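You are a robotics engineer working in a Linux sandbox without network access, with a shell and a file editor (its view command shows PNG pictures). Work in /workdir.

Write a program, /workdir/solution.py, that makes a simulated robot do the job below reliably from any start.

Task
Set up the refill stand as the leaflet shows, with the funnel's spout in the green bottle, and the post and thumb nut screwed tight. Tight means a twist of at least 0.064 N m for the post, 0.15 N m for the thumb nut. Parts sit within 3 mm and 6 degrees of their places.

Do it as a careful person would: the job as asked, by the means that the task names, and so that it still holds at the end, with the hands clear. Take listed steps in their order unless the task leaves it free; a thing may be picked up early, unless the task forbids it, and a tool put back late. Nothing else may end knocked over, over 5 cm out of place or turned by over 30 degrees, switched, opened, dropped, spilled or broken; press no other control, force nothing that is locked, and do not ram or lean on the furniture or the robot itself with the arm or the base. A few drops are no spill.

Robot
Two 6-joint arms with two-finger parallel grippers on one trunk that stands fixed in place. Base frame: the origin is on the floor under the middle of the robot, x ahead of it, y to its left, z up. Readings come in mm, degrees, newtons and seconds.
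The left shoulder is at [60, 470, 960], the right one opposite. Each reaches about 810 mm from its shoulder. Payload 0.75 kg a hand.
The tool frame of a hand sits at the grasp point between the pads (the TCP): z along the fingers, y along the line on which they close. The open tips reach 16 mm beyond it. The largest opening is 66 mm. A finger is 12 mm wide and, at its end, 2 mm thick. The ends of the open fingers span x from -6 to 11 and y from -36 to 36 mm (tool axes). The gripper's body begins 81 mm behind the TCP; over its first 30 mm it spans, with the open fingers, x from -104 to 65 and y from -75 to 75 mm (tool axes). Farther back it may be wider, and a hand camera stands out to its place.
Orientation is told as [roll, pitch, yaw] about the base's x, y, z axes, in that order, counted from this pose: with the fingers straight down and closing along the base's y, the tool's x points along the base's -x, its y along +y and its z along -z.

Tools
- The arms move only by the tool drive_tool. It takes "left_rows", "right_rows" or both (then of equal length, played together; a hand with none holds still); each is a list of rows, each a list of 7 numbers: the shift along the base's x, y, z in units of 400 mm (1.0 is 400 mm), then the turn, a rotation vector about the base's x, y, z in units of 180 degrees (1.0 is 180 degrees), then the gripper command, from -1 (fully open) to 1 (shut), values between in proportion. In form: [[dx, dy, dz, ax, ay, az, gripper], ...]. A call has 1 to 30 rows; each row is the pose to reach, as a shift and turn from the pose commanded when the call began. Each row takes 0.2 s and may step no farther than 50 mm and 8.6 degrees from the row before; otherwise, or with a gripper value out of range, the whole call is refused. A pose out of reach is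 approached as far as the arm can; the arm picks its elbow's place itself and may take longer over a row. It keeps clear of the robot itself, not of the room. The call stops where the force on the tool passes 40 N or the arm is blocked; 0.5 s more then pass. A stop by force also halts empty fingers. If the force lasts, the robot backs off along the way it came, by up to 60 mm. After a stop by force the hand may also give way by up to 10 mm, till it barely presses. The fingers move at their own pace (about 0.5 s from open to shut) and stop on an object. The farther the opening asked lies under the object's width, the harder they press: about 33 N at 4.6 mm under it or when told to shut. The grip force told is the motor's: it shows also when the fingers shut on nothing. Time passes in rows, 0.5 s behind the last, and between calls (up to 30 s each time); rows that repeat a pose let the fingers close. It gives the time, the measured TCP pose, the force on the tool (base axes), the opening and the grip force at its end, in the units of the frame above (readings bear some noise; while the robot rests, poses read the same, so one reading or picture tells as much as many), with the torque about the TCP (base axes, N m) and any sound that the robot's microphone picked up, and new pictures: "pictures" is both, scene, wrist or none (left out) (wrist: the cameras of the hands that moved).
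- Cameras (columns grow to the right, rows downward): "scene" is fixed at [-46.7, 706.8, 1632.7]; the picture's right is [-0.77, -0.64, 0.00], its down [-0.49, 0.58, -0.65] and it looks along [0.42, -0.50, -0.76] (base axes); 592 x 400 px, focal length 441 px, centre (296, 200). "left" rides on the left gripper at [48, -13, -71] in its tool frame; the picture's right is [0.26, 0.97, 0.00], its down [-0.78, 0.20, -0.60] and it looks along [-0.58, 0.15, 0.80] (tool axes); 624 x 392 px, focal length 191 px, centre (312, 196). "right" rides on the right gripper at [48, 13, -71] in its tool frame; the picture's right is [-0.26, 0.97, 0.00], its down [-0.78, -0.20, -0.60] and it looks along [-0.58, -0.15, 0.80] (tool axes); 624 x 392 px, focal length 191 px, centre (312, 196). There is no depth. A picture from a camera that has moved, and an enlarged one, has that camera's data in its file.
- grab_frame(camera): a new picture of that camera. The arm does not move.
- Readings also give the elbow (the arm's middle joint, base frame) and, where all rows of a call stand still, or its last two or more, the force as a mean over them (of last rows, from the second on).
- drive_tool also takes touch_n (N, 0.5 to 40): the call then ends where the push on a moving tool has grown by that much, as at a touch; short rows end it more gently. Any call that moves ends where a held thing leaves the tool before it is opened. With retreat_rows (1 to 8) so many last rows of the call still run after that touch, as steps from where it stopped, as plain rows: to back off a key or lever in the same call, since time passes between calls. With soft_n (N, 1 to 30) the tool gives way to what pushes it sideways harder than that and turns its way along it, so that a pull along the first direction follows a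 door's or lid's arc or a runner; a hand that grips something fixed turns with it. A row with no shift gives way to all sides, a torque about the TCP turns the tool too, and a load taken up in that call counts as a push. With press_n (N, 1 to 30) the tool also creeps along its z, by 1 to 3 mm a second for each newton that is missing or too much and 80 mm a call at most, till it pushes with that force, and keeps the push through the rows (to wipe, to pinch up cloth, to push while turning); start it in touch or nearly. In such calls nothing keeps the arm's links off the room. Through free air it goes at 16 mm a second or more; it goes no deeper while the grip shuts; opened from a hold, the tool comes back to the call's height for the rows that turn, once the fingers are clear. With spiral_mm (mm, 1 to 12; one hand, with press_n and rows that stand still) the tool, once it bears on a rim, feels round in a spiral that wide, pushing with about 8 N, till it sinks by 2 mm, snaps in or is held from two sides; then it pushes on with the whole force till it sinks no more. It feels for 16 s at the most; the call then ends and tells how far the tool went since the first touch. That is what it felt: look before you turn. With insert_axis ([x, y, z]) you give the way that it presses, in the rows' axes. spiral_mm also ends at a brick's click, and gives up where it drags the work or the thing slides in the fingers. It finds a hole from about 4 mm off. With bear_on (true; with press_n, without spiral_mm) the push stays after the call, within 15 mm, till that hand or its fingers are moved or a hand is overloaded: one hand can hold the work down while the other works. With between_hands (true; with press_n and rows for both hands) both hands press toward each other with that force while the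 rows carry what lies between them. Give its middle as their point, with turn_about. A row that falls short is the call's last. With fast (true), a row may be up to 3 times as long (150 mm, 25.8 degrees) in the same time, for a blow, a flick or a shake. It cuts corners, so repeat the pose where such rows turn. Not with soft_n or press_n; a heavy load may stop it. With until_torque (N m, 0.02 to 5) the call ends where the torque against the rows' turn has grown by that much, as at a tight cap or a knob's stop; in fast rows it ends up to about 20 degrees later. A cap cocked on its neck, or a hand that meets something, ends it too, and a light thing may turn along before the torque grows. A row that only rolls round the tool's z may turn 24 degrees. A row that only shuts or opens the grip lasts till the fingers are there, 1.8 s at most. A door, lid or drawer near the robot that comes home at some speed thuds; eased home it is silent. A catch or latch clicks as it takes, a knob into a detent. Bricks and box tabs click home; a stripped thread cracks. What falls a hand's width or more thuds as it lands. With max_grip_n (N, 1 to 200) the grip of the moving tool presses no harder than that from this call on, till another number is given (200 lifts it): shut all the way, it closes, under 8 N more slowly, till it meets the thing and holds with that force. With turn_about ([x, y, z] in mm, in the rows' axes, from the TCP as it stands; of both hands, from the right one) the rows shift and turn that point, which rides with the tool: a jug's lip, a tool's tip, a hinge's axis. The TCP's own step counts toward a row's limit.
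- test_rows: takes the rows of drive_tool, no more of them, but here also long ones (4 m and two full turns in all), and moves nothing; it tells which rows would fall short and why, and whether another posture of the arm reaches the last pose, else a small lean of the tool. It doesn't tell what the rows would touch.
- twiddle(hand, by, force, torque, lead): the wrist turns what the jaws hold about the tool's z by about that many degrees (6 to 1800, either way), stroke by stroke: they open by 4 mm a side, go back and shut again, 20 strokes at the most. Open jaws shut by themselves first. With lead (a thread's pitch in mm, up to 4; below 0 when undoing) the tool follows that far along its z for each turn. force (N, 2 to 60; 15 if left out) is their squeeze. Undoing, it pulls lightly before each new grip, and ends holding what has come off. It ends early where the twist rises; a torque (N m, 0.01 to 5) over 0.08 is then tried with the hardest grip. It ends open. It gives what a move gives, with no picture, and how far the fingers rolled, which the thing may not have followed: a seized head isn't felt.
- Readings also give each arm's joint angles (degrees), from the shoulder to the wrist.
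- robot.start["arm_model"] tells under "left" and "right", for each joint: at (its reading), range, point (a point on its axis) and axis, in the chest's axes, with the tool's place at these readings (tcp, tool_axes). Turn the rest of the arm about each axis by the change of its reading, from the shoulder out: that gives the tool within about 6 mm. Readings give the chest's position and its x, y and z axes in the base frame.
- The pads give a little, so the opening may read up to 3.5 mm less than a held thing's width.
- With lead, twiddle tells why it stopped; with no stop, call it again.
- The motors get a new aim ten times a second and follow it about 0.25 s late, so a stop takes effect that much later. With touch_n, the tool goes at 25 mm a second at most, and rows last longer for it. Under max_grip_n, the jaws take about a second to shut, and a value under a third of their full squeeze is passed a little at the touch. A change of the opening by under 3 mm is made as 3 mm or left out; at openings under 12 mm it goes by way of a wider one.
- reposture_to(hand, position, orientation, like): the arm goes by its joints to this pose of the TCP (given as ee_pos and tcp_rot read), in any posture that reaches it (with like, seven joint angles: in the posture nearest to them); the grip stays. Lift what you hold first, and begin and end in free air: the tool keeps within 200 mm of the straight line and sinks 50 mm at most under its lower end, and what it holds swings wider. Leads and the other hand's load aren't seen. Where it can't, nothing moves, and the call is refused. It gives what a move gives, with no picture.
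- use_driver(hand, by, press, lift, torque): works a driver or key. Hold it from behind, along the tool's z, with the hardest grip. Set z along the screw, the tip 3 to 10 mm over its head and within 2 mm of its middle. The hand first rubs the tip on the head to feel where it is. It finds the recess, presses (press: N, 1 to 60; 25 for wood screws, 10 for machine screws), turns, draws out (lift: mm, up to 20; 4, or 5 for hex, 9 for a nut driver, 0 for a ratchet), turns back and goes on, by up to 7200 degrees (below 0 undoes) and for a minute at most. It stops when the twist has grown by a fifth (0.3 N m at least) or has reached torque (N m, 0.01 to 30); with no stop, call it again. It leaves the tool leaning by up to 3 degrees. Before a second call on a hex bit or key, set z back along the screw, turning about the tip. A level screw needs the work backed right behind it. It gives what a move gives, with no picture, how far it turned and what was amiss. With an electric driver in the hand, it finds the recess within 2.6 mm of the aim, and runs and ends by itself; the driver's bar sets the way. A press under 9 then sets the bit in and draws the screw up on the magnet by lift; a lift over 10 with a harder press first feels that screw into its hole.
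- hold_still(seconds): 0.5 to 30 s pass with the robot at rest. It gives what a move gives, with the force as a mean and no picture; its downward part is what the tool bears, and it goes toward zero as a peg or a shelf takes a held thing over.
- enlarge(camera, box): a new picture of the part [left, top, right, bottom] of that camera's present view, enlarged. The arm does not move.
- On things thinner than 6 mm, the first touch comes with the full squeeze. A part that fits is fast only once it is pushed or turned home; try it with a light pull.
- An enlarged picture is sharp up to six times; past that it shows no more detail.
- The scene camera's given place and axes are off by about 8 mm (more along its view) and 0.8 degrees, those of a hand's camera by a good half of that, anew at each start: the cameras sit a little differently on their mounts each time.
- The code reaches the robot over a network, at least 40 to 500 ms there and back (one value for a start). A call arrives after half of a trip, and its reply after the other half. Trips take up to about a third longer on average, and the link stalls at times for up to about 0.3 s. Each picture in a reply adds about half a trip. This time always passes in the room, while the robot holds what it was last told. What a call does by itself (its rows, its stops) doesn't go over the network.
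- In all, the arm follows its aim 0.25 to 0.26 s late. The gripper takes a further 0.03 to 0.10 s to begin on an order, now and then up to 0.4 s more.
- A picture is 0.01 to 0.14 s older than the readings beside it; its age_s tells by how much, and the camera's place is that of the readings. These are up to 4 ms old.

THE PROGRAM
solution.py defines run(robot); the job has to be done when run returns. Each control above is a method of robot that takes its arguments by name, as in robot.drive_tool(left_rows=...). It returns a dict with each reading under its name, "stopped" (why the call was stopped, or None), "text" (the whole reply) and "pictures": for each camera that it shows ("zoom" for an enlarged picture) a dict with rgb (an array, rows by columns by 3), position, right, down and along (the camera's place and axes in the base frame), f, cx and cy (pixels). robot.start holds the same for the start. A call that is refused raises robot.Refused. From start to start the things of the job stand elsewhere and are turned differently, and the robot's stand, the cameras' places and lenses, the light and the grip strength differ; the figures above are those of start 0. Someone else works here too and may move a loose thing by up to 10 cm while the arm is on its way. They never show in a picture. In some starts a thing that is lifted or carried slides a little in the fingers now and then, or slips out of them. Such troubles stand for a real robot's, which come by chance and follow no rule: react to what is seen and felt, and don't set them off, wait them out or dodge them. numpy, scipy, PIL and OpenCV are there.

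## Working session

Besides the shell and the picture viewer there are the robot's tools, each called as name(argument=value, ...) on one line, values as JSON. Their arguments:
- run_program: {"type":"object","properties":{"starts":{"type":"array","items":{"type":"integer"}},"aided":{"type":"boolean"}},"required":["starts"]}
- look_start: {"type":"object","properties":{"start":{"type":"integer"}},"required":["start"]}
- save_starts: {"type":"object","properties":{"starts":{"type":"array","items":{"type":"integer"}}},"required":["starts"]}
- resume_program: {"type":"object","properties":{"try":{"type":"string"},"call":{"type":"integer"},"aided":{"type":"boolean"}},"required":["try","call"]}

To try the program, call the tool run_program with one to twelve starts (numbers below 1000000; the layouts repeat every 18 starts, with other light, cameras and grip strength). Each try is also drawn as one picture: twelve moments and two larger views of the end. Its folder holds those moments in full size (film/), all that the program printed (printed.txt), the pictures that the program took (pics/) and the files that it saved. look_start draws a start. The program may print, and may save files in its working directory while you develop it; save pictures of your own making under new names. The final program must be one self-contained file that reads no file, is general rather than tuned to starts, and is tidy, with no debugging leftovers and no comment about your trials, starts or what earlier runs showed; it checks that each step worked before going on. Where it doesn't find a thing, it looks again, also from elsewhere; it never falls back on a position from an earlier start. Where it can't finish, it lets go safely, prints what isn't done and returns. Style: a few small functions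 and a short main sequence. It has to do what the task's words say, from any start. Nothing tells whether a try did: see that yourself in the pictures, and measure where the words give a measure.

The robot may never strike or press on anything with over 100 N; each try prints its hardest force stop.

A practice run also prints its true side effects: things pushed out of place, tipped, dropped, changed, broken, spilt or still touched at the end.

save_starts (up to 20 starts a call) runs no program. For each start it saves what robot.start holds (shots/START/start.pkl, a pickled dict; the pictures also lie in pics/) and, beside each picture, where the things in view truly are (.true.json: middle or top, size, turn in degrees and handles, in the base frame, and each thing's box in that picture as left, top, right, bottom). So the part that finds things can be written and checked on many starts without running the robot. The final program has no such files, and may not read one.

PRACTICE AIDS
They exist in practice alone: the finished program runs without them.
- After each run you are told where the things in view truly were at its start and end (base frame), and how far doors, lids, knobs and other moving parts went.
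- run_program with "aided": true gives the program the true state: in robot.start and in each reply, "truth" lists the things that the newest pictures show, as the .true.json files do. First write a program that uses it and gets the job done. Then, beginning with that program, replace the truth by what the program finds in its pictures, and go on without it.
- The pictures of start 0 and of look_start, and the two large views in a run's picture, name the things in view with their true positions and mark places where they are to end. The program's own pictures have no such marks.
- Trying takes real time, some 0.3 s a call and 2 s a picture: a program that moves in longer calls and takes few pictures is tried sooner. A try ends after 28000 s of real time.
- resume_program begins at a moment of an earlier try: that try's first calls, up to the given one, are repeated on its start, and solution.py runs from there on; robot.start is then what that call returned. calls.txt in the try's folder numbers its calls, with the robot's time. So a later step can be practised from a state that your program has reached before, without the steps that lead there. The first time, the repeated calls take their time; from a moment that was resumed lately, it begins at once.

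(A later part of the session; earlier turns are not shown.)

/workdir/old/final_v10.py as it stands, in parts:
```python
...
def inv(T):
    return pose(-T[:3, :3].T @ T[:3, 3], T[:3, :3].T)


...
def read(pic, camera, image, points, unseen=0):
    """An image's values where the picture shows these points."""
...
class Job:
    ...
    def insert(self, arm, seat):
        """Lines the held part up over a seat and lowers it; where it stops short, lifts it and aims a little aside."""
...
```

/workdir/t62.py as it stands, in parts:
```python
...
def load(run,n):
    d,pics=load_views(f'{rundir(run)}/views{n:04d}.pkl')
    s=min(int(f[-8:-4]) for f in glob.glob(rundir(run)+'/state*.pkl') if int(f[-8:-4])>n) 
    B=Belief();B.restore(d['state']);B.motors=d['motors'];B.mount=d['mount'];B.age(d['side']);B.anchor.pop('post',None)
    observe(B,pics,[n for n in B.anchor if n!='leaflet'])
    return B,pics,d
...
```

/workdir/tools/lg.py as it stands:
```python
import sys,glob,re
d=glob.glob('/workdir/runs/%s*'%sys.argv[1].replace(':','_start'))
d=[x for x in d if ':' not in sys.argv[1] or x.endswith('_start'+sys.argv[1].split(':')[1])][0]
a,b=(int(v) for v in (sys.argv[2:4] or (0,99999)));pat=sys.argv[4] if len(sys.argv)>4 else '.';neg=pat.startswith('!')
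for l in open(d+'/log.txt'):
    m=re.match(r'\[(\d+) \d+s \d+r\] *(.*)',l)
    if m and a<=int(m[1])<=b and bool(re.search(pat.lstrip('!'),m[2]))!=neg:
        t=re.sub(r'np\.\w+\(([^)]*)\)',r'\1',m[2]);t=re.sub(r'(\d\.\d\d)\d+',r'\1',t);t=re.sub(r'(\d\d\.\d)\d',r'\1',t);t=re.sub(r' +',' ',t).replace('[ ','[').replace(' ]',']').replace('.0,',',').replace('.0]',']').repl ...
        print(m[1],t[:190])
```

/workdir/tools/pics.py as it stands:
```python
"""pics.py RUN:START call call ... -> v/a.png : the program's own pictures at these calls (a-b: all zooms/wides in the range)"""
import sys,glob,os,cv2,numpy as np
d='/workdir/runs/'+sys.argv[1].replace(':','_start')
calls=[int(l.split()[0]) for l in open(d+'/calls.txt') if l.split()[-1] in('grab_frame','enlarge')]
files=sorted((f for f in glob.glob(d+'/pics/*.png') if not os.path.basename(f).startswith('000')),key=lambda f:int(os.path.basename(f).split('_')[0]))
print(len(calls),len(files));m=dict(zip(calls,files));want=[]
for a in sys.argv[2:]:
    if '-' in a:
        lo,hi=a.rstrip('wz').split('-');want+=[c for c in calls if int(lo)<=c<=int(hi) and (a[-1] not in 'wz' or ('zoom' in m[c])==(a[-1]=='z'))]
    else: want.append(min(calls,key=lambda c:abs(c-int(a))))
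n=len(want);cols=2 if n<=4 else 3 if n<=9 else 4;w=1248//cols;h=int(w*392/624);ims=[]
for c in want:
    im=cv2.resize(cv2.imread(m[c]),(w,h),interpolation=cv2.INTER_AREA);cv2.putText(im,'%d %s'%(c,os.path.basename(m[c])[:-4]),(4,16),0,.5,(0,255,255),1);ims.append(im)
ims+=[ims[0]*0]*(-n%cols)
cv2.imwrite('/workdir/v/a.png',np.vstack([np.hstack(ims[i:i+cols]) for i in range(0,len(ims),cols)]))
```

run_program(starts=[141,133,137,139,136,140], aided=true)

```text
start 141: the program ran to its end; ended at 1153 s after 905 calls; force stops 0; side effects: none; picture: runs/049_start141/film.png
truly, at the start (base frame, mm): stand foot middle [389.0, 40.0, 765.0], turned 19.0 degrees; spacer sleeve middle [420.0, -274.0, 815.0], turned -82.0 degrees; ring arm middle [359.0, -191.0, 771.0], turned -82.0 degrees; bottle cup middle [300.0, 332.0, 768.0], turned -98.0 degrees; refill bottle middle [424.0, 348.0, 802.0], turned 23.0 degrees; funnel middle [469.0, 206.0, 771.0], turned 119.0 degrees; strainer middle [282.0, 165.0, 766.0], turned -76.0 degrees; funnel lid middle [380.0, 267.0, 770.0], turned -102.0 degrees; post middle [406.0, -175.0, 839.0], turned -82.0 degrees; thumb nut middle [359.0, -294.0, 763.0], turned -44.0 degrees; post board middle [348.0, -228.0, 775.0], turned -82.0 degrees; funnel board middle [359.0, 264.0, 781.0], turned -98.0 degrees; crumpled wet wipe middle [594.0, -126.0, 762.0], its own corners [[528.0, -87.0, 778.0], [560.0, -163.0, 753.0], [630.0, -180.0, 770.0], [619.0, -83.0, 753.0]], 54% lying open; refill stand leaflet middle [645.0, 198.0, 883.0], turned -93.0 degrees; fresh wet wipe middle [639.0, -241.0, 760.0], its own corners [[564.0, -223.0, 760.0], [564.0, -260.0, 760.0], [714.0, -260.0, 760.0], [714.0, -222.0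, 760.0]], 65% lying open; pack of wet wipes middle [640.0, -242.0, 759.0]
truly, at the end (base frame, mm): stand foot middle [370.0, -23.0, 765.0], turned 43.0 degrees; spacer sleeve middle [334.0, -58.0, 825.0], turned 140.0 degrees; ring arm middle [366.0, -28.0, 899.0], turned 42.0 degrees; bottle cup middle [391.0, -4.0, 772.0], turned -45.0 degrees; refill bottle middle [392.0, -5.0, 810.0], turned 13.0 degrees; funnel middle [392.0, -5.0, 886.0], turned 25.0 degrees; strainer middle [392.0, -4.0, 928.0], turned 33.0 degrees; funnel lid middle [391.0, -3.0, 946.0], turned -82.0 degrees; post middle [334.0, -57.0, 849.0], turned 134.0 degrees; thumb nut middle [334.0, -57.0, 921.0], turned -47.0 degrees; funnel board middle [357.0, 265.0, 781.0], turned -99.0 degrees; post board middle [348.0, -229.0, 775.0], turned -82.0 degrees
The stand is set up.

start 133: the program ran to its end; ended at 1642 s after 999 calls; force stops 0; side effects: none; picture: runs/049_start133/film.png
truly, at the start (base frame, mm): stand foot middle [491.0, -38.0, 765.0], turned 31.0 degrees; spacer sleeve middle [558.0, -328.0, 815.0], turned -89.0 degrees; ring arm middle [456.0, -349.0, 771.0], turned -172.0 degrees; bottle cup middle [433.0, 317.0, 768.0], turned 169.0 degrees; refill bottle middle [512.0, 332.0, 802.0], turned 34.0 degrees; funnel middle [561.0, 135.0, 798.0], turned -158.0 degrees; strainer middle [403.0, 114.0, 765.0], turned 91.0 degrees; funnel lid middle [481.0, 231.0, 770.0], turned -86.0 degrees; post middle [556.0, -228.0, 839.0], turned -89.0 degrees; thumb nut middle [392.0, -178.0, 762.0], turned 5.0 degrees; funnel board middle [485.0, 231.0, 781.0], turned -86.0 degrees; post board middle [492.0, -274.0, 775.0], turned -89.0 degrees
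truly, at the end (base frame, mm): stand foot middle [457.0, -70.0, 765.0], turned 45.0 degrees; spacer sleeve middle [422.0, -106.0, 825.0], turned 83.0 degrees; ring arm middle [452.0, -75.0, 899.0], turned 45.0 degrees; bottle cup middle [477.0, -51.0, 772.0], turned 56.0 degrees; refill bottle middle [477.0, -51.0, 810.0], turned -49.0 degrees; funnel middle [477.0, -51.0, 886.0], turned 124.0 degrees; strainer middle [477.0, -51.0, 928.0], turned 35.0 degrees; funnel lid middle [477.0, -50.0, 946.0], turned 160.0 degrees; post middle [422.0, -105.0, 849.0], turned 113.0 degrees; thumb nut middle [422.0, -105.0, 921.0], turned -106.0 degrees; post board middle [493.0, -276.0, 775.0], turned -89.0 degrees
The stand is set up.

start 137: the program ran to its end; ended at 1196 s after 842 calls; force stops 0; side effects: none; picture: runs/049_start137/film.png
truly, at the start (base frame, mm): stand foot middle [392.0, -102.0, 765.0], turned 153.0 degrees; spacer sleeve middle [409.0, -439.0, 815.0], turned -89.0 degrees; ring arm middle [287.0, -303.0, 771.0], turned -150.0 degrees; bottle cup middle [286.0, 213.0, 768.0], turned -117.0 degrees; refill bottle middle [412.0, 193.0, 802.0], turned 23.0 degrees; funnel middle [465.0, 121.0, 772.0], turned -82.0 degrees; strainer middle [246.0, 56.0, 766.0], turned -73.0 degrees; funnel lid middle [343.0, 100.0, 770.0], turned 10.0 degrees; post middle [408.0, -339.0, 839.0], turned -89.0 degrees; thumb nut middle [456.0, -386.0, 761.0], turned -113.0 degrees; funnel board middle [320.0, 126.0, 781.0], turned -85.0 degrees; post board middle [343.0, -385.0, 775.0], turned -89.0 degrees; refill stand leaflet middle [610.0, 52.0, 883.0], turned -89.0 degrees; crumpled wet wipe middle [594.0, -276.0, 762.0], its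 own corners [[528.0, -237.0, 778.0], [560.0, -313.0, 753.0], [630.0, -330.0, 770.0], [619.0, -233.0, 753.0]], 54% lying open
truly, at the end (base frame, mm): stand foot middle [392.0, -112.0, 765.0], turned 147.0 degrees; spacer sleeve middle [435.0, -139.0, 825.0], turned 141.0 degrees; ring arm middle [398.0, -116.0, 899.0], turned 147.0 degrees; bottle cup middle [369.0, -97.0, 772.0], turned -30.0 degrees; refill bottle middle [369.0, -98.0, 810.0], turned 88.0 degrees; funnel middle [370.0, -97.0, 886.0], turned -178.0 degrees; strainer middle [370.0, -96.0, 928.0], turned 17.0 degrees; funnel lid middle [369.0, -96.0, 946.0], turned -76.0 degrees; post middle [434.0, -139.0, 849.0], turned -112.0 degrees; thumb nut middle [434.0, -139.0, 921.0], turned -97.0 degrees; post board middle [343.0, -385.0, 775.0], turned -89.0 degrees
truly, parts that move: night lotion flip lid turns from 0 (shut) to 150 (open) degrees: -0 at the start, -0 to -0 on the way, -0 at the end
The stand is set up.

start 139: the program ran to its end; ended at 1367 s after 1041 calls; force stops 0; side effects: none; picture: runs/049_start139/film.png
truly, at the start (base frame, mm): stand foot middle [477.0, -136.0, 765.0], turned -70.0 degrees; spacer sleeve middle [511.0, -402.0, 815.0], turned -85.0 degrees; ring arm middle [444.0, -447.0, 771.0], turned 101.0 degrees; bottle cup middle [383.0, 210.0, 768.0], turned 119.0 degrees; refill bottle middle [604.0, 197.0, 769.0], turned 103.0 degrees; funnel middle [547.0, 23.0, 798.0], turned 141.0 degrees; strainer middle [456.0, 12.0, 766.0], turned -26.0 degrees; funnel lid middle [476.0, 111.0, 770.0], turned 84.0 degrees; post middle [501.0, -303.0, 839.0], turned -85.0 degrees; thumb nut middle [377.0, -461.0, 761.0], turned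 -39.0 degrees; funnel board middle [452.0, 121.0, 781.0], turned -89.0 degrees; post board middle [441.0, -354.0, 775.0], turned -85.0 degrees; refill stand leaflet middle [737.0, 95.0, 883.0], turned -97.0 degrees; crumpled wet wipe middle [694.0, -276.0, 762.0], its own corners [[628.0, -237.0, 778.0], [660.0, -313.0, 753.0], [730.0, -330.0, 770.0], [719.0, -233.0, 753.0]], 54% lying open
truly, at the end (base frame, mm): stand foot middle [402.0, -114.0, 765.0], turned 53.0 degrees; spacer sleeve middle [372.0, -154.0, 825.0], turned 26.0 degrees; ring arm middle [398.0, -119.0, 899.0], turned 52.0 degrees; bottle cup middle [419.0, -92.0, 772.0], turned -30.0 degrees; refill bottle middle [419.0, -92.0, 810.0], turned 164.0 degrees; funnel middle [418.0, -92.0, 886.0], turned -177.0 degrees; strainer middle [418.0, -92.0, 928.0], turned -98.0 degrees; funnel lid middle [418.0, -93.0, 946.0], turned 143.0 degrees; post middle [372.0, -154.0, 849.0], turned -61.0 degrees; thumb nut middle [372.0, -154.0, 921.0], turned -10.0 degrees; post board middle [441.0, -354.0, 775.0], turned -85.0 degrees
truly, parts that move: foot talc flip lid turns from 0 (shut) to 150 (open) degrees: -0 at the start, -0 to -0 on the way, -0 at the end
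The stand is set up.

start 136: the program ran to its end; ended at 1250 s after 958 calls; force stops 0; side effects: none; picture: runs/049_start136/film.png
truly, at the start (base frame, mm): stand foot middle [343.0, -21.0, 765.0], turned 15.0 degrees; spacer sleeve middle [421.0, -332.0, 815.0], turned -87.0 degrees; ring arm middle [345.0, -280.0, 771.0], turned -87.0 degrees; bottle cup middle [249.0, 330.0, 768.0], turned -94.0 degrees; refill bottle middle [352.0, 340.0, 802.0], turned -177.0 degrees; funnel middle [415.0, 158.0, 792.0], turned -30.0 degrees; strainer middle [294.0, 184.0, 766.0], turned -35.0 degrees; funnel lid middle [309.0, 268.0, 770.0], turned -94.0 degrees; post middle [416.0, -232.0, 839.0], turned -87.0 degrees; thumb nut middle [275.0, -214.0, 763.0], turned -10.0 degrees; funnel board middle [313.0, 267.0, 781.0], turned -94.0 degrees; post board middle [353.0, -280.0, 775.0], turned -87.0 degrees; refill stand leaflet middle [597.0, 216.0, 883.0], turned -93.0 degrees; crumpled wet wipe middle [594.0, -176.0, 762.0], its own corners [[528.0, -137.0, 778.0], [560.0, -213.0, 753.0], [630.0, -230.0, 770.0], [619.0, -133.0, 753.0]], 54% lying open
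truly, at the end (base frame, mm): stand foot middle [331.0, -26.0, 765.0], turned 47.0 degrees; spacer sleeve middle [298.0, -62.0, 825.0], turned -125.0 degrees; ring arm middle [327.0, -31.0, 899.0], turned 47.0 degrees; bottle cup middle [351.0, -6.0, 772.0], turned 144.0 degrees; refill bottle middle [351.0, -5.0, 810.0], turned 97.0 degrees; funnel middle [351.0, -6.0, 886.0], turned -3.0 degrees; strainer middle [352.0, -6.0, 928.0], turned -105.0 degrees; funnel lid middle [353.0, -6.0, 946.0], turned -171.0 degrees; post middle [297.0, -62.0, 849.0], turned 43.0 degrees; thumb nut middle [297.0, -62.0, 921.0], turned -28.0 degrees; funnel board middle [313.0, 267.0, 781.0], turned -94.0 degrees; post board middle [353.0, -280.0, 775.0], turned -88.0 degrees
truly, parts that move: elbow rub flip lid turns from 0 (shut) to 150 (open) degrees: -0 at the start, -0 to -0 on the way, -0 at the end; night lotion flip lid turns from 0 (shut) to 150 (open) degrees: -0 at the start, -0 to -0 on the way, -0 at the end; hand lotion flip lid turns from 0 (shut) to 150 (open) degrees: -0 at the start, -0 to -0 on the way, -0 at the end; foot talc flip lid turns from 0 (shut) to 150 (open) degrees: -0 at the start, -0 to -0 on the way, -0 at the end
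The stand is set up.

start 140: the program ran to its end; ended at 1336 s after 1060 calls; force stops 0; side effects: none; picture: runs/049_start140/film.png
truly, at the start (base frame, mm): stand foot middle [426.0, -71.0, 765.0], turned -89.0 degrees; spacer sleeve middle [398.0, -397.0, 815.0], turned -94.0 degrees; ring arm middle [327.0, -257.0, 771.0], turned 22.0 degrees; bottle cup middle [266.0, 199.0, 768.0], turned -74.0 degrees; refill bottle middle [412.0, 262.0, 802.0], turned -107.0 degrees; funnel middle [464.0, 108.0, 798.0], turned -170.0 degrees; strainer middle [372.0, 83.0, 766.0], turned 66.0 degrees; funnel lid middle [344.0, 161.0, 770.0], turned -74.0 degrees; post middle [405.0, -298.0, 839.0], turned -94.0 degrees; thumb nut middle [448.0, -319.0, 762.0], turned 169.0 degrees; funnel board middle [347.0, 162.0, 781.0], turned -74.0 degrees; post board middle [337.0, -338.0, 775.0], turned -94.0 degrees; crumpled wet wipe middle [594.0, -226.0, 762.0], its own corners [[528.0, -187.0, 778.0], [560.0, -263.0, 753.0], [630.0, -280.0, 770.0], [619.0, -183.0, 753.0]], 54% lying open; refill stand leaflet middle [626.0, 133.0, 883.0], turned -87.0 degrees; fresh wet wipe middle [640.0, -341.0, 760.0], its own corners [[564.0, -322.0, 760.0], [565.0, -360.0, 760.0], [715.0, -360.0, 760.0], [714.0, -322.0, 760.0]], 65% lying open; pack of wet wipes middle [640.0, -342.0, 759.0]
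truly, at the end (base frame, mm): stand foot middle [372.0, -119.0, 765.0], turned 174.0 degrees; spacer sleeve middle [423.0, -124.0, 825.0], turned 123.0 degrees; ring arm middle [379.0, -119.0, 899.0], turned 173.0 degrees; bottle cup middle [345.0, -116.0, 772.0], turned 35.0 degrees; refill bottle middle [345.0, -116.0, 810.0], turned 122.0 degrees; funnel middle [345.0, -116.0, 886.0], turned 90.0 degrees; strainer middle [344.0, -116.0, 928.0], turned -16.0 degrees; funnel lid middle [344.0, -116.0, 946.0], turned -162.0 degrees; post middle [422.0, -124.0, 849.0], turned 88.0 degrees; thumb nut middle [422.0, -124.0, 921.0], turned 66.0 degrees; post board middle [336.0, -338.0, 775.0], turned -94.0 degrees; funnel board middle [347.0, 162.0, 781.0], turned -74.0 degrees
truly, parts that move: hand lotion flip lid turns from 0 (shut) to 150 (open) degrees: -0 at the start, -0 to -0 on the way, -0 at the end; foot talc flip lid turns from 0 (shut) to 150 (open) degrees: -0 at the start, -0 to -0 on the way, -0 at the end
The stand is set up.
```

```bash
cd /workdir && export OMP_NUM_THREADS=1 && python3 tools/lg.py 049:141 38 125 '!shove' | cut -c1-220; for s in 141 133 137 139 136 140; do echo == $s; grep -h "TROUBLE\|STOPPED\|ring miss" runs/049_start$s/log.txt | cut -c1-160 | (grep -v "ring miss"; true); grep "ring miss" runs/049_start$s/log.txt | awk '{printf "%s ",$NF}'; echo; done
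```

```text
40 find post board [0.66 0.65 0.65 0.57] 0.79
40 find foot [0.64 0.62 0.59 0.59] 0.78
40 tie 0.63 [-11.7 -3.93]
40 find leaflet [0.68 0.67 0.66 0.66] 0.80
40 find cup [0.86 0.85 0.58 0.52] 0.77
40 find bottle [0.72 0.7 0.7 0.64] 0.74
40 find strainer [0.83 0.76 0.73 0.63] 0.77
40 hint funnel 0.26 1.00
40 find funnel [0.6 0.57 0.47 0.46] 0.81
40 find lid [0.64 0.47 0.39 0.35] 0.71
40 hint post 0.65 1.00
40 hint post 0.19 0.95
40 hint post 0.22 0.96
40 find post [] 0.65
40 find sleeve [0.77 0.75 0.73 0.71] 0.82
40 find ring arm [0.82 0.7 0.56 0.55] 0.78
40 find thumb nut [0.78 0.76 0.76 0.76] 0.75
40 funnel board err [-3.67 1.93 0.68] tilt 0.5/0 yaw -98.1/-98.0 [359, 264, 781] @ 40
40 post board err [-1.99 -2. 0.96] tilt 0.2/0 yaw -81.9/-82.0 [348, -228, 775] @ 40
40 foot err [-2.62 0.32 -0.98] tilt 0.4/0 yaw 19.2/19.0 [389, 40, 765] @ 40
40 cup err [-4.15 0.97 -0.27] tilt 0.5/0 yaw -6.3/-98.0 [300, 332, 768] @ 40
40 bottle err [-3.81 2.2 -2.49] tilt 0.6/0 yaw -6.6/23.0 [424, 348, 802] @ 40
40 strainer err [-4.31 1.21 0.18] tilt 11.4/13 yaw -2.9/-76.0 [282, 165, 766] @ 40
40 funnel err [-4.59 1.48 1.13] tilt 74.9/74 yaw 23.2/119.0 [469, 206, 771] @ 40
40 lid err [-4.05 1.4 -0.21] tilt 0.1/0 yaw 3.7/-102.0 [380, 267, 770] @ 40
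40 post err [-2.27 -1.89 0.06] tilt 0.3/0 yaw -89.8/-82.0 [406, -175, 839] @ 40
40 sleeve err [-1.85 -1.59 -0.03] tilt 0.3/0 yaw 1.8/-82.0 [420, -274, 815] @ 40
40 ring arm err [-1.99 -1.64 0.09] tilt 1.1/0 yaw -82.1/-82.0 [359, -191, 771] @ 40
40 thumb nut err [-2.11 -1.84 0.] tilt 7.9/0 yaw 117.4/-44.0 [359, -294, 763] @ 40
41 CHECKPOINT survey table 41
41 STEP position foot
47 look left {funnelB:.65 foot:.84 bottle:.78 funnel:.78}
51 look left {funnelB:.66 foot:.85 bottle:.81 funnel:.76}
64 pushed 15 36 36.8 [356.7 23.4 749.3] 25.1 [-36.8 2.98 0.21]
67 look left {funnelB:.81 foot:.85 bottle:.75 strainer:.79 lid:.71}
67 seen [352.0 25.2 749.1] 23.2
74 look right {postB:.83 foot:.83 strainer:.75 ringarm:.74}
79 look right {postB:.81 foot:.83 strainer:.78 ringarm:.85}
96 pushed 25 65 66.3 [365.8 -22.1 749] 44.4 [-3.1 -66.3 -0.02]
99 look right {postB:.79 foot:.84 strainer:.78 ringarm:.77 thumbnut:.84}
99 seen [367.3 -23.6 749.4] 43.2
99 awkward 0.00
99 foot err [-3.7 -0.62 -0.39] tilt 0.1/0 yaw 43.2/43.0 [371, -23, 765] @ 99
100 CHECKPOINT position foot 100
100 STEP mount post
100 sits post [-27.7 -136.9 -14.] 0.46 -132.5
100 plan post (5.65, 'right') 0.00 12 None
106 look right {postB:.78 foot:.70 funnel:.78 post:.75 sleeve:.85 ringarm:.83}
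110 look right {postB:.79 foot:.73 funnel:.73 post:.78 sleeve:.85 ringarm:.83}
118 look right {postB:.78 foot:.76 post:.76 sleeve:.85 ringarm:.83}
118 slide 1.73 0.00
118 in hand [-0.06 -0.74 120.7] [-0. -0. -1.] 11.0
118 place 2.35
122 look right {postB:.83 foot:.85 post:.83}
122 slide 3.08 0.00
== 141
0.95 -0.54 -0.61 -0.28 -0.39 -0.30 -0.14 -0.24 -0.13 -0.11 
== 133
-1.05 0.05 0.25 0.29 0.35 0.36 0.43 0.11 0.05 -0.01 
== 137
-0.67 0.63 -0.37 -0.37 -0.64 -0.06 -0.02 0.07 0.04 -0.01 
== 139
0.49 0.32 0.33 0.35 0.29 0.34 0.37 0.00 -0.09 -0.02 
== 136
-0.19 -0.60 -0.75 -0.39 -0.31 -0.30 -0.27 -0.35 -0.37 -0.38 -0.30 -0.26 
== 140
0.70 0.25 0.10 0.18 0.13 0.33 0.49 0.75 -0.35 -0.16 -0.19 -0.67 
```

```bash
cd /workdir && export OMP_NUM_THREADS=1 && python3 tools/pics.py 048:141 25-40w 45 49 65 69 73 && ls runs/048_start141/pics | sed -n 1,12p; cat runs/048_start141/pics/115_right.json
```

```text
232 232
000_left.json
000_left.png
000_right.json
000_right.png
000_scene.json
000_scene.png
007_left.json
007_left.png
008_zoom.json
008_zoom.png
010_left.json
010_left.png
{"position": [365.4, -183.9, 1009.5], "right": [-0.0716, 0.9962, 0.0495], "down": [0.7877, 0.026, 0.6156], "along": [0.6119, 0.0831, -0.7865], "f": 190.8, "cx": 312.0, "cy": 196.0, "age_s": 0.09}
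```

View /workdir/v/a.png

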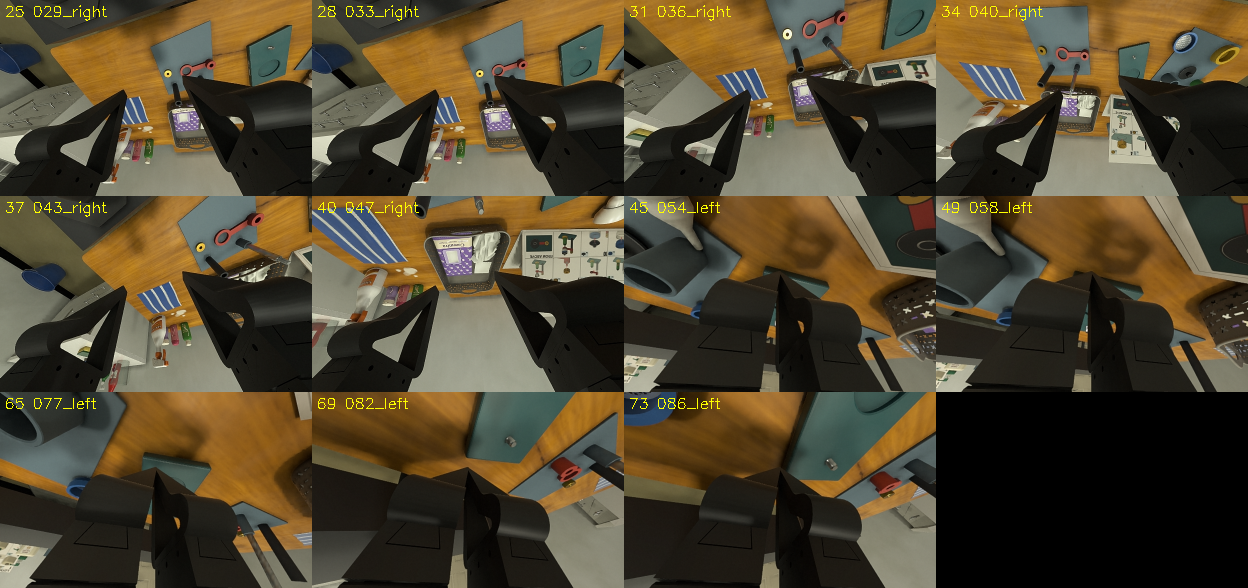

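```bash
cd /workdir && cat src/d_belief.py && cat src/f_find.py
```

```text
# ---------------------------------------------------------------- where the things and the hands truly are

LIKE, SURE = 0.45, 0.62
WANDER = np.array([.6, .6, .6, .13, .13, .13])
ARM_SPREAD = np.r_[1.5, 1.5, 1.5, 3.5, 2, 4, .4, 1.5, 2.5, 2.5, 6, 6, 5, .4, .4, 1.5, WANDER]


def true_tool(side, motors, errors):
    """The tool's pose at these motor angles, and how it moves with the arm's errors.

    The errors are the joints' offsets, their sag, the base's shift and lean, the hand's length and a local rest."""
    load = jacobian(side, motors)[1]
    q = motors + errors[:6] + load * np.r_[0, errors[6:10], 0]
    J, T = jacobian(side, q)[0], forward(side, q)
    base = carry(np.eye(6)[:, :5], T[:3, 3] - SHOULDER[side])
    B = np.c_[J, (J * load)[:, 1:5], base, np.r_[T[:3, 2], 0, 0, 0], np.eye(6)]
    return nudge(T, B[:, 10:] @ errors[10:]), B


class Belief:
    """A Kalman filter over both arms' errors and the poses of all things; a thing may ride on a hand or a thing."""

    def __init__(self):
        spreads = {**{side: ARM_SPREAD for side in SHOULDER}, **{name: np.ones(6) for name in SHAPES}}
        ends = np.cumsum([len(s) for s in spreads.values()])
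        self.slot = {name: np.arange(end - len(s), end) for (name, s), end in zip(spreads.items(), ends)}
        self.x, self.P = np.zeros(ends[-1]), np.diag(np.concatenate(list(spreads.values())) ** 2)
        self.anchor, self.motors, self.mount, self.looked_at = {}, {}, {}, {}

    def __contains__(self, name):
        return name in SHOULDER or name in self.anchor and self.anchor[name][0] in (None, *SHOULDER, *self.anchor)

    def __getitem__(self, name):
        return self.locate(name)[0]

    def world(self):
        return {name: self[name] for name in self.anchor if name in self}

    def locate(self, name, motors=None):
        """The pose of a thing or a hand, and how it moves with the state."""
        J, k = np.zeros((6, len(self.x))), self.slot[name]
        if name in SHOULDER:
            T, J[:, k] = true_tool(name, self.motors[name] if motors is None else motors, self.x[k])
            return T, J
        if name not in self.anchor:
            raise Trouble('the %s is not found' % name, name)
        parent, local = self.anchor[name]
        base, J = self.locate(parent) if parent else (np.eye(4), J)
        T = base @ nudge(local, self.x[k])
        J = carry(J, T[:3, 3] - base[:3, 3])
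        J[:, k] = np.kron(np.eye(2), base[:3, :3])
        return T, J

    def family(self, name):
        """A thing and all that ride on it."""
        return [name] + [n for n, (parent, _) in self.anchor.items() if parent == name]

    def camera(self, pic):
        (T, J), mount = self.locate(pic.side, pic.motors), self.mount[pic.side]
        return T @ mount, carry(J, T[:3, :3] @ mount[:3, 3])

    def put(self, name, T, spread, parent=None):
        """Starts a thing anew at T; the spread is along and about its parent's axes."""
        k = self.slot[name]
        self.anchor[name] = parent, inv(self[parent]) @ T if parent else T
        self.x[k] = self.P[k] = self.P[:, k] = 0
        self.loosen(name, spread)

    def move(self, name, T):
        """Moves a thing, and what rides on it, without changing how sure its pose is."""
        parent, local = self.anchor[name]
        self.x[self.slot[name]] = between(local, inv(self[parent]) @ T if parent else T)

    def strays(self, name, spread):
        """The six ways in which a thing may stray by this spread; in a hand, it turns about the pads."""
        parent, local = self.anchor.get(name, (None, None))
        return carry(np.diag(spread), local[:3, 3] - 8 * UP if parent in SHOULDER else np.zeros(3))

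    def loosen(self, name, spread):
        k, ways = self.slot[name][-6:], self.strays(name, spread)
        self.P[np.ix_(k, k)] += ways @ ways.T

    def state(self):
        return self.x.copy(), self.P.copy(), dict(self.anchor)

    def restore(self, state):
        self.x, self.P, self.anchor = state[0].copy(), state[1].copy(), dict(state[2])

    def pin(self):
        """No picture tells where the whole scene is along the floor; ties that to the right arm's base as it is now."""
        k = self.slot['right'][[0, 10, 11]]
        self.P -= self.P[:, k] @ np.linalg.solve(self.P[np.ix_(k, k)] + np.diag([.01, .1, .1]) ** 2, self.P[k])

    def age(self, side):
        """Lets an arm's local error wander by as much as the arm has moved since its last look."""
        k, moved = self.slot[side][-6:], norm(self.motors[side] - self.looked_at.get(side, 0))
        kept = 0.97 * np.exp(-moved / 50)
        self.x[k] *= kept
        self.P[k] *= kept
        self.P[:, k] *= kept
        self.loosen(side, WANDER * np.sqrt(1 - kept ** 2))
        self.looked_at[side] = self.motors[side]

    def motors_for(self, side, T):
        """The motor angles that truly bring the tool to T."""
        errors, q = self.x[self.slot[side]], inverse(side, T)
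        B = true_tool(side, q - errors[:6], errors)[1]
        q = inverse(side, nudge(T, -B[:, 10:] @ errors[10:])) - errors[:6]
        return q - jacobian(side, q)[1] * np.r_[0, errors[6:10], 0]


def middle(belief, name):
    return apply(belief[name], SKIN[name].mean(0))


class Trace:
    """A thing's edges in one picture, with the colour steps near each."""

    def __init__(self, belief, pic, name, world, camera):
        self.pic, self.name = pic, name
        self.e, self.normal = visible_edges(pic, camera[0], name, world)
        if len(self.e):
            self.at, D, self.scale = self.project(belief.locate(name), camera)
            self.doubt = np.sqrt(((D @ belief.P) * D).sum(1).mean()) / self.scale

    def project(self, thing, camera):
        """How far along their normals the edges lie, how that moves with the state, and the pixels per mm."""
        (T, J), (C, Jc) = thing, camera
        P = apply(T, self.e[:, :3])
        local = apply(inv(C), P)
        z, self.uv = local[:, 2:], self.pic.pixels(local)
        d = self.pic.f / z * np.c_[self.normal, -(self.normal * local[:, :2]).sum(1) / z[:, 0]] @ C[:3, :3].T
        D = np.c_[d, np.radians(np.cross(P - T[:3, 3], d))] @ (J - carry(Jc, T[:3, 3] - C[:3, 3]))
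        return (self.uv * self.normal).sum(1), D, self.pic.f / np.median(z)

    def gather(self, width):
        offset, self.weight = self.pic.peaks(self.uv, self.normal, int(min(2.5 * width * self.scale, 62)) + 12)
        self.place, self.width = self.at[:, None] + offset, width

    def pull(self, belief, camera, narrowing):
        """The normal equations by which the colour steps pull on the state."""
        at, D, scale = self.project(belief.locate(self.name), camera)
        width, miss = max(0.2, self.width * narrowing) * scale, self.place - at[:, None]
        w = self.weight * np.exp(-0.5 * (miss / np.hypot(width, 0.7)) ** 2)
        total = w.sum(1) + 1e-9
        self.found = total / (total + 0.15)
        W = self.found * (0.5 + 0.5 * self.e[:, 9]) / (0.25 + 0.25 * width ** 2) / max(1, len(at) / 50)
        return D.T @ (D * W[:, None]), D.T @ (W * (w * miss).sum(1) / total)


def fit(belief, pics, names, widest=16):
    """Updates the belief till the things' edges lie on the pictures'; gives each one's share of outline found."""
    prior, info = belief.x.copy(), np.linalg.inv(belief.P)
    for stage in range(5):
        world, cameras = belief.world(), {p: belief.camera(p) for p in pics}
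        traces = [t for t in (Trace(belief, p, n, world, cameras[p]) for p in pics for n in names) if len(t.e) > 5]
        for t in traces:
            t.gather(min(1.3 * t.doubt + 0.3, widest) / 3 ** stage)
        last = all(t.width < 0.5 for t in traces)
        for narrowing in np.geomspace(1, 0.33, 5):
            H, g, cameras = info.copy(), info @ (prior - belief.x), {p: belief.camera(p) for p in pics}
            for t in traces:
                dH, dg = t.pull(belief, cameras[t.pic], narrowing)
                H, g = H + dH, g + dg
            belief.x += np.linalg.solve(H, g) * (1 if last else 1.3)
        if last:
            break
    belief.P = np.linalg.inv(H)
    found = {n: np.concatenate([t.found[t.e[:, 9] > 0] for t in traces if t.name == n] + [[]]) for n in names}
    return {n: f.mean() for n, f in found.items() if len(f) >= 15}


def observe(belief, pics, names, widest=16):
    """Like fit, but what does not look as it should is left out of the update."""
    before, names = belief.state(), [n for n in names if n in belief]
    scores = fit(belief, pics, names, widest)
    good = [n for n in scores if scores[n] > LIKE]
    if len(good) < len(scores):
        belief.restore(before)
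        scores.update(fit(belief, pics, good, widest))
    return scores


def evidence(belief, pics, name, rims_above=None):
    """How many more of a thing's edge points, inner ones too, are found in the pictures than are missed."""
    total = 0
    for pic in pics:
        trace = Trace(belief, pic, name, belief.world(), belief.camera(pic))
        if len(trace.e):
            trace.gather(0.4)
            trace.pull(belief, belief.camera(pic), 0.5)
            total += ((trace.found - 0.5) * (not rims_above or (trace.e[:, 2] > rims_above) * (trace.e[:, 5] == 0))).sum()
    return total


def follow_slide(belief, pics):
    """The held post has much the same outline however far it has slid down in the fingers; its upper rims tell."""
    start, T = belief.state(), belief['post']
    best = max(0, evidence(belief, pics[:1], 'post', 140) + 2), start
    for slide in range(-3, 28, 3):
        belief.put('post', T @ pose(-slide * UP), [2, 1, 1, 1.5, 3, 1.5], belief.anchor['post'][0])
        if fit(belief, pics, ['post'], 3).get('post', 0) > SURE:
            best = max(best, (evidence(belief, pics[:1], 'post', 140), belief.state()), key=lambda b: b[0])
        belief.restore(start)
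    belief.restore(best[1])
    note('slide', best[0], (inv(T) @ belief['post'])[2, 3])


def turn_over(belief, name):
    T = belief[name] @ pose(SKIN[name][:, 2].max() * UP, ry(180))
    belief.put(name, T, np.full(6, 1.5), belief.anchor[name][0])


def proves_flipped(belief, pics, name):
    """The cup and the strainer have much the same outline either way up; turns one over if its inner edges say so."""
    if name in ('cup', 'strainer'):
        start, before = belief.state(), evidence(belief, pics, name)
        turn_over(belief, name)
        if fit(belief, pics, [name], 3).get(name, 0) > SURE and evidence(belief, pics, name) > before + 2:
            note('FLIPPED', name, before, evidence(belief, pics, name))
            return True
        belief.restore(start)
    return False


def likeness(belief, scores, name, unseen=0):
    """How well a thing and those that ride on it look as they should."""
    shares = [scores[n] for n in belief.family(name) if n in scores]
    return (np.mean(shares) + shares[0]) / 2 if shares else unseen


def search(belief, pics, name, spread):
    """Fits a thing from several starts round its believed pose. Gives the best score and state; changes nothing."""
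    start, best, ways = belief.state(), (-1, None), belief.strays(name, spread).T[np.greater(spread, 3)]
    for seed in [np.zeros(6), *ways, *-ways]:
        if best[0] < 0.72:
            belief.loosen(name, spread)
            belief.x[belief.slot[name]] += 1.3 * seed
            score = likeness(belief, fit(belief, pics, belief.family(name), 6), name)
            best = max(best, (score, belief.state()), key=lambda b: b[0])
            belief.restore(start)
    return best


# ---------------------------------------------------------------- finding the things

# Mean and spread of log(red / green), log(blue / green) and log(brightness).
TINTS = {'wood': (.37, -.85, 4.5, .055, .2, .3), 'board': (-.11, 0, 4.6, .03, .03, .25),
         'teal': (-.23, -.07, 4.5, .06, .04, .3), 'black': (.02, -.09, 3.5, .08, .08, .3),
         'grey': (0, -.08, 4.25, .04, .04, .22), 'white': (.03, -.14, 4.95, .04, .05, .3),
         'glare': (0, -.03, 5.5, .05, .15, .12), 'red': (.74, -.19, 4.4, .2, .1, .45),
         'yellow': (.19, -.9, 4.8, .055, .35, .5), 'green': (-.45, -.67, 4.1, .15, .17, .4),
         'brass': (.29, -1.1, 3.85, .09, .25, .27), 'blue': (-.4, .35, 4.2, .12, .12, .5)}
LOOKS = {'post board': ['board'], 'funnel board': ['board'], 'leaflet': ['white', 'glare'], 'foot': ['teal'],
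         'post': ['grey', 'white', 'glare', 'black'], 'sleeve': ['black'], 'cup': ['yellow'], 'bottle': ['green'],
         'ring arm': ['red'], 'thumb nut': ['yellow', 'glare', 'brass'], 'funnel': ['white', 'glare', 'grey'],
         'strainer': ['blue'], 'lid': ['grey']}
# The ways in which things rest, as they are laid out and, besides, after a fall.
RESTS = {'leaflet': [ry(29)], 'bottle': [ry(0), ry(90)], 'funnel': [ry(0), ry(71)], 'thumb nut': [ry(0), ry(22)]}
FALLEN = {'post': [ry(90)], 'sleeve': [ry(90)], 'cup': [ry(90), ry(180)], 'thumb nut': [ry(90)], 'funnel': [ry(180)],
          'strainer': [ry(90), ry(180)], 'lid': [ry(138.5), ry(180)],
          'ring arm': [ry(pitch) @ turn([roll, 0, 0]) for pitch, roll in ((-6.6, 90), (-6.6, -90), (12.9, 180))]}
YAWS = {'leaflet': range(-30, 31, 3), 'foot': range(0, 360, 6), 'ring arm': range(0, 360, 8),
        **{board: range(-120, -59, 4) for board in BOARDS}}
REGIONS = {'post board': ((240, 560), (-450, -150)), 'funnel board': ((240, 560), (0, 350)),
           'leaflet': ((500, 800), (-150, 400))}
WORKTOP = (190, 680), (-600, 460)


def floor_at(belief, places):
    """The height of the table, a board or the foot under each place."""
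    height = np.full(np.shape(places)[:-1], TABLE)
    for slab in filter(belief.__contains__, (*BOARDS, 'foot')):
        corner = SHAPES[slab][0][1][1]
        height[(np.abs(apply(inv(belief[slab]), places)) < corner)[..., :2].all(-1)] = TABLE + corner[2]
    return height


def grid(x, y, step):
    return np.mgrid[x[0]:x[1] + 0.1:step, y[0]:y[1] + 0.1:step, 0:1].reshape(3, -1).T


def read(pic, camera, image, points, unseen=0):
    """An image's values where the picture shows these points."""
    uv = pic.pixels(apply(inv(camera), points)).reshape(-1, 2)
    values, shown = np.full((len(uv),) + image.shape[2:], unseen, np.float32), np.nonzero(pic.shows(uv))[0]
    for k in range(0, len(shown), 30000):
        values[shown[k:k + 30000]] = sample(image, uv[None, shown[k:k + 30000]])[0]
    return values.reshape(points.shape[:-1] + image.shape[2:])


def tint_shares(pic, camera):
    """How likely each pixel is to have each tint. The table and the boards tell the camera's colour cast."""
    r, g, b = np.log(cv2.GaussianBlur(pic.rgb.astype(np.float32), (0, 0), 0.9) + 8).transpose(2, 0, 1)
    x, tints = np.dstack([r - g, b - g, (r + g + b) / 3]), np.array(list(TINTS.values()), np.float32)
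    top = read(pic, camera, x, grid((250, 500), (-450, 350), 6) + TABLE * UP)
    for width in (2, 1.5, 1):
        miss = top[:, None] - tints[:2, :3]
        w = np.exp(-0.5 * ((miss / tints[:2, 3:] / width) ** 2).sum(2))[..., None] / tints[:2, 3:] ** 2
        cast = (w * miss).sum((0, 1)) / (w.sum((0, 1)) + 10 / tints[1, 3:] ** 2)
        x, top = x - cast, top - cast
    like = np.array([np.exp(-0.5 * (((x - t[:3]) / t[3:]) ** 2).sum(2)) for t in tints])
    return dict(zip(TINTS, like / (like.sum(0) + 0.02)))


class Clues:
    """What a wide picture tells of one thing: where its colour is, and where edges are."""

    def __init__(self, belief, pic, name):
        self.belief, self.pic, self.name, self.camera = belief, pic, name, belief.camera(pic)[0]
        pic.shares = pic.shares or tint_shares(pic, self.camera)
        size = np.ptp(SKIN[name], axis=0).max()
        self.step, blur = 3 + size / 35, 1 + size / 140
        self.blinds = {n: T for n, T in belief.world().items() if n != 'leaflet' and name in GRIPS}
        self.colour = sum(pic.shares[t] for t in LOOKS[name])
        if name == 'post':
            self.blob = 1.5 * np.maximum(0, cv2.blur(self.colour, (7, 7)) - cv2.blur(self.colour, (35, 35)))
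        else:
            self.blob = self.colour * (1 - 0.7 * cv2.blur(self.colour, (int(size * 2),) * 2))
        soft = cv2.GaussianBlur(pic.soft, (0, 0), blur)
        gv, gu = np.gradient(3 * soft - 2 * soft.mean(2, keepdims=True), axis=(0, 1))
        doubled = np.dstack([(gu * gu - gv * gv).mean(2), 2 * (gu * gv).mean(2)])
        strength = norm(doubled, axis=2, keepdims=True) + 1e-6
        self.edges = doubled / strength * np.minimum(np.sqrt(strength) * blur / 7, 1)

    def at(self, image, points, unseen=0):
        return read(self.pic, self.camera, image, points, unseen)

    def places(self, rest):
        """Where, over the table and before the leaflet, the thing's middle may be."""
        places, eye, shares = grid(*REGIONS.get(self.name, WORKTOP), self.step), self.camera[:3, 3], self.pic.shares
        height = SKIN[self.name] @ rest[2]
        places[:, 2] = TABLE
        if self.name not in REGIONS:
            places[:, 2] = floor_at(self.belief, places)
            top = cv2.blur(shares['wood'] + shares['board'] + shares['teal'], (61, 61))
            places = places[self.at(top, places, 1) > 0.2] + UP * (height.mean() - height.min())
            places = places[self.at(cv2.dilate(self.blob, np.ones((11, 11))), places) > 0.25]
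            if 'leaflet' in self.belief:
                return places[first_hit('leaflet', self.belief['leaflet'], eye, places - eye) > 1.03]
            return places
        return places + UP * (height.mean() - height.min())

    def guesses(self, rests):
        """Poses in which the thing would cover most of its colour."""
        middle, out = SKIN[self.name].mean(0), []
        body, sign = SKIN[self.name][np.linspace(0, len(SKIN[self.name]) - 1, 50).astype(int)], np.ones(50)
        if self.name == 'leaflet':
            body = np.array(list(itertools.product([0], np.linspace(-228, 228, 16), (-18, 14, 50))))
            sign = np.where((np.abs(body[:, 1]) < 210) & (body[:, 2] > 0), 1., -1.)
        for rest in rests:
            places, found = self.places(rest), []
            yaws = YAWS.get(self.name, range(0, 360, 12) if abs(rest[2, 2]) < 0.99 else [0])
            for R in (rz(yaw) @ rest for yaw in yaws if len(places)):
                cover = self.at(self.blob, places[:, None] + (body - middle) @ R.T, 0.15) @ sign
                for _ in range(2 if len(yaws) > 1 else 10):
                    k = cover.argmax()
                    found.append((cover[k], pose(places[k] - R @ middle, R)))
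                    cover[norm(places - places[k], axis=1) < 25] = 0
            out += [T for cover, T in sorted(found, key=lambda f: -f[0])[:40] if cover > 0.5 * max(f[0] for f in found)]
        return out

    def beside(self, e, way):
        """Points just outside (way 1) or inside (way -1) of these edges."""
        return e[:, :3] + way * e[:, 6:9] / norm(e[:, 6:9], axis=1, keepdims=True) * self.step / 1.5

    def support(self, T, shifts):
        """The sum of how well edges and colour bear out the thing's edges, for each shift of T; and their weight."""
        e, normal = visible_edges(self.pic, self.camera, self.name, {**self.blinds, self.name: T})
        weight, outline = 0.4 + 0.6 * e[:, 9], e[e[:, 9] > 0]
        doubled = np.c_[normal[:, 0] ** 2 - normal[:, 1] ** 2, 2 * normal.prod(1)] * weight[:, None]
        inside, outside = (self.at(self.colour, apply(T, self.beside(outline, way)) + shifts) for way in (-1, 1))
        along = (self.at(self.edges, apply(T, e[:, :3]) + shifts) * doubled).sum((1, 2))
        if not len(outline):
            return 0 * along, weight.sum()
        return 0.6 * along + 0.4 * (inside * (1 - 0.6 * outside)).mean(1) * weight.sum(), weight.sum()

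    def inner_colour(self, T):
        """How much of the thing's colour there is at each point just inside its outline."""
        e = visible_edges(self.pic, self.camera, self.name, {**self.blinds, self.name: T})[0]
        return self.at(self.colour, apply(T, self.beside(e[e[:, 9] > 0], -1)))


def clues(belief, pics, name):
    return [Clues(belief, pic, name) for pic in pics]


def rank(views, guesses, reach=3, parts=2):
    """The guessed poses, each shifted by a few steps to where it fits best, with their scores; the likeliest first."""
    span = -reach * views[0].step, reach * views[0].step
    shifts, tried, ranked = grid(span, span, views[0].step / parts)[:, None], [], []
    for T in guesses:
        if all(np.abs(between(T, G) / [8, 8, 4, 1, 1, 1]).max() > 1 for G in tried):
            tried.append(T)
            votes = [view.support(T, shifts) for view in views]
            score = sum(v[0] for v in votes) / (sum(v[1] for v in votes) + 10)
            ranked.append((score.max(), shift(T, shifts[score.argmax(), 0])))
    return sorted(ranked, key=lambda r: -r[0])


def refine_post(belief, views, T):
    """The best pose near that of the lying post: turned a little or end for end, level or propped on what is under it."""
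    skin, centre = SKIN['post'], SKIN['post'].mean(0)
    others = cKDTree(np.vstack([apply(P, SKIN[n]) for n, P in belief.world().items() if n not in BOARDS]))
    for yaws in (-4, 0, 4), (-1.5, 0, 1.5, 180), (0, 180):
        options = []
        for yaw in yaws:
            poses = [pose(apply(T, centre), rz(yaw) @ T[:3, :3] @ ry(pitch)) @ pose(-centre) for pitch in range(-8, 9)]
            lifts = [(floor_at(belief, points) - points[:, 2]).max() for points in (apply(P, skin) for P in poses)]
            options += poses[8], shift(poses[np.argmin(lifts)], min(lifts) * UP)
        score, T = max(((score - 0.1 * (others.query(apply(P, skin * UP))[0].min() < 4), P)
                        for score, P in rank(views, options, 4, 4)), key=lambda r: r[0])
    return score, T


def tie(belief, pics, name):
    """Brings the errors of the arm that took the pictures roughly into line with a thing that the other arm found."""
    (T, J), (C, Jc) = belief.locate(name), belief.camera(pics[0])
    score, seen = rank(clues(belief, pics, name), [T], 7)[0]
    D = (J - carry(Jc, T[:3, 3] - C[:3, 3]))[:2]
    note('tie', score, (seen - T)[:2, 3])
    belief.x += belief.P @ D.T @ np.linalg.solve(D @ belief.P @ D.T, (seen - T)[:2, 3]) * (score > 0.33)
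    observe(belief, pics, [name], 5)


def grown(name, T, by):
    """A thing's skin at pose T, moved outward from its middle."""
    outward = SKIN[name] - SKIN[name].mean(0)
    return apply(T, SKIN[name] + by * outward / norm(outward, axis=1, keepdims=True))


def rest_spread(belief, name, T):
    """How far a thing may be off a guess: little in height and lean where it stands on a level floor."""
    if name in BOARDS or abs(T[2, 2]) > 0.99 and not np.ptp(floor_at(belief, grown(name, T, 6))):
        return [30, 30, 0.3, 0.3, 0.3, 8]
    return [30, 30, 3, 8, 8, 8]


def overlaps(belief, name):
    """Whether a part would take up the room of another thing, or lie within one."""
    world, around = {n: T for n, T in belief.world().items() if n != name}, [rz(a)[:, 0] for a in range(0, 360, 60)]
    others = np.vstack([apply(T, SKIN[n]) for n, T in world.items()])
    gaps = cKDTree(others[others[:, 2] > TABLE + BOARD + 3]).query(apply(belief[name], SKIN[name]))[0]
    return (gaps < 4.5).mean() > 0.3 or any(
        first_hit(n, T, middle(belief, name), np.array(around)).max() < 60 for n, T in world.items())


def plausible(belief, views, name):
    """1 for a thing that has its colour; less where it lacks it, and for a part that would be sunk into the floor."""
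    colour, core = np.concatenate([view.inner_colour(belief[name]) for view in views]), grown(name, belief[name], -3)
    sunk = (np.minimum(floor_at(belief, core), TABLE + BOARD) - core[:, 2]).max() * (name in GRIPS)
    return min(1, 0.6 + 2 * colour.sum() / max(1, len(colour))) * np.interp(sunk, [1.5, 4.5], [1, 0.78])


def find(belief, pics, name, hints=(), fallen=False):
    """Searches the pictures for a thing, round the hinted poses first, and puts it into the belief if it is found."""
    belief.anchor.pop(name, None)
    start, best, views = belief.state(), (0.5 + 0.05 * fallen, None), clues(belief, pics, name)
    for T in hints:
        belief.put(name, T, np.full(6, 0.5))
        share, state = search(belief, pics, name, [2, 2, 3.5, 7, 7, 3] if fallen else [1.5, 1.5, 2, 1.5, 1.5, 3])
        belief.restore(state)
        note('hint', name, share, plausible(belief, views, name))
        best = max(best, (share * plausible(belief, views, name), state), key=lambda b: b[0])
        belief.restore(start)
    rests, to_beat = RESTS.get(name, [ry(0)]) + FALLEN.get(name, []) * fallen, best[0] + 0.07 * bool(best[1])
    settled = best[0] > SURE + (0.06 if fallen else -0.08)
    ranked = [] if settled else rank(views, [T for view in views for T in view.guesses(rests)])
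    if name == 'post':
        ranked = sorted((refine_post(belief, views, T) if abs(T[2, 2]) < 0.1 else (score, T) for score, T in ranked[:8]),
                        key=lambda r: -r[0])
    for score, T in ranked[:4 + 4 * fallen]:
        if score > max(0.33, 0.85 * ranked[0][0]):
            belief.put(name, T, rest_spread(belief, name, T))
            share = likeness(belief, fit(belief, pics, belief.family(name), 3 + np.ptp(SKIN[name], axis=0).max() / 50), name)
            share *= min(1, 0.5 + score) * plausible(belief, views, name)
            if share > max(best[0], to_beat) and not (name in GRIPS and overlaps(belief, name)):
                best = share, belief.state()
            belief.restore(start)
    belief.restore(best[1] or start)
    if best[1] and fallen:
        proves_flipped(belief, pics, name)
    note('find', name, np.array([r[0] for r in ranked[:4]]), round(best[0], 2))
    return best[0] * bool(best[1])
```

```bash
cd /workdir && cat runs/048_start141/pics/115_right.json; echo; cat runs/048_start141/pics/139_right.json; echo; cat runs/048_start141/pics/143_right.json; echo; cat > t80.py <<'EOF'
import json,numpy as np,sys
sys.path.insert(0,'/workdir')
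src=open('/workdir/old/final_v10.py').read()
g={};exec(src,g)
np.set_printoptions(precision=1,suppress=True)
for f in ['115','139','143']:
    j=json.load(open('runs/048_start141/pics/%s_right.json'%f))
    C=g['pose'](j['position'],np.column_stack([j['right'],j['down'],j['along']]))
    M=g['pose']([48,13,-71],np.column_stack([[-0.26,0.97,0],[-0.78,-0.20,-0.60],[-0.58,-0.15,0.80]]))
    T=C@np.linalg.inv(M);print(f,T[:3,3],T[:3,2]*100,T[:3,1]*100)
EOF
python3 t80.py; sed -n 100,126p runs/048_start141/calls.txt | awk '{printf "%s:%s:%s ",$1,$2,substr($4,1,5)}'
```

```text
{"position": [365.4, -183.9, 1009.5], "right": [-0.0716, 0.9962, 0.0495], "down": [0.7877, 0.026, 0.6156], "along": [0.6119, 0.0831, -0.7865], "f": 190.8, "cx": 312.0, "cy": 196.0, "age_s": 0.09}
{"position": [364.1, -190.9, 998.1], "right": [-0.3587, 0.9322, 0.0483], "down": [0.7606, 0.2619, 0.5941], "along": [0.5412, 0.2498, -0.8029], "f": 190.8, "cx": 312.0, "cy": 196.0, "age_s": 0.085}
{"position": [363.5, -188.6, 967.4], "right": [-0.3083, 0.9501, 0.0474], "down": [0.7713, 0.2205, 0.5971], "along": [0.5568, 0.2206, -0.8008], "f": 190.8, "cx": 312.0, "cy": 196.0, "age_s": 0.089}
115 [ 416.3 -177.3  939.6] [  2.1   5.2 -99.8] [-32.6  94.3   4.2]
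139 [ 409.1 -170.5  926.8] [ -2.    4.5 -99.9] [-58.7  80.6   4.8]
143 [ 409.8 -170.6  896.3] [ -1.4   4.6 -99.9] [-54.3  83.7   4.6]
100:167.6:drive 101:168.4:repos 102:169.5:hold_ 103:170.5:hold_ 104:171.5:drive 105:173.3:drive 106:174.3:drive 107:175.9:drive 108:177.0:hold_ 109:177.1:grab_ 110:179.2:drive 111:180.3:hold_ 112:180.3:grab_ 113:182.5:drive 114:183.5:hold_ 115:183.6:grab_ 116:213.5:drive 117:216.0:drive 118:217.0:hold_ 119:217.1:grab_ 120:217.2:enlar 121:219.2:drive 122:220.2:hold_ 123:220.3:grab_ 124:220.4:enlar 125:222.3:drive 126:223.3:drive 
```

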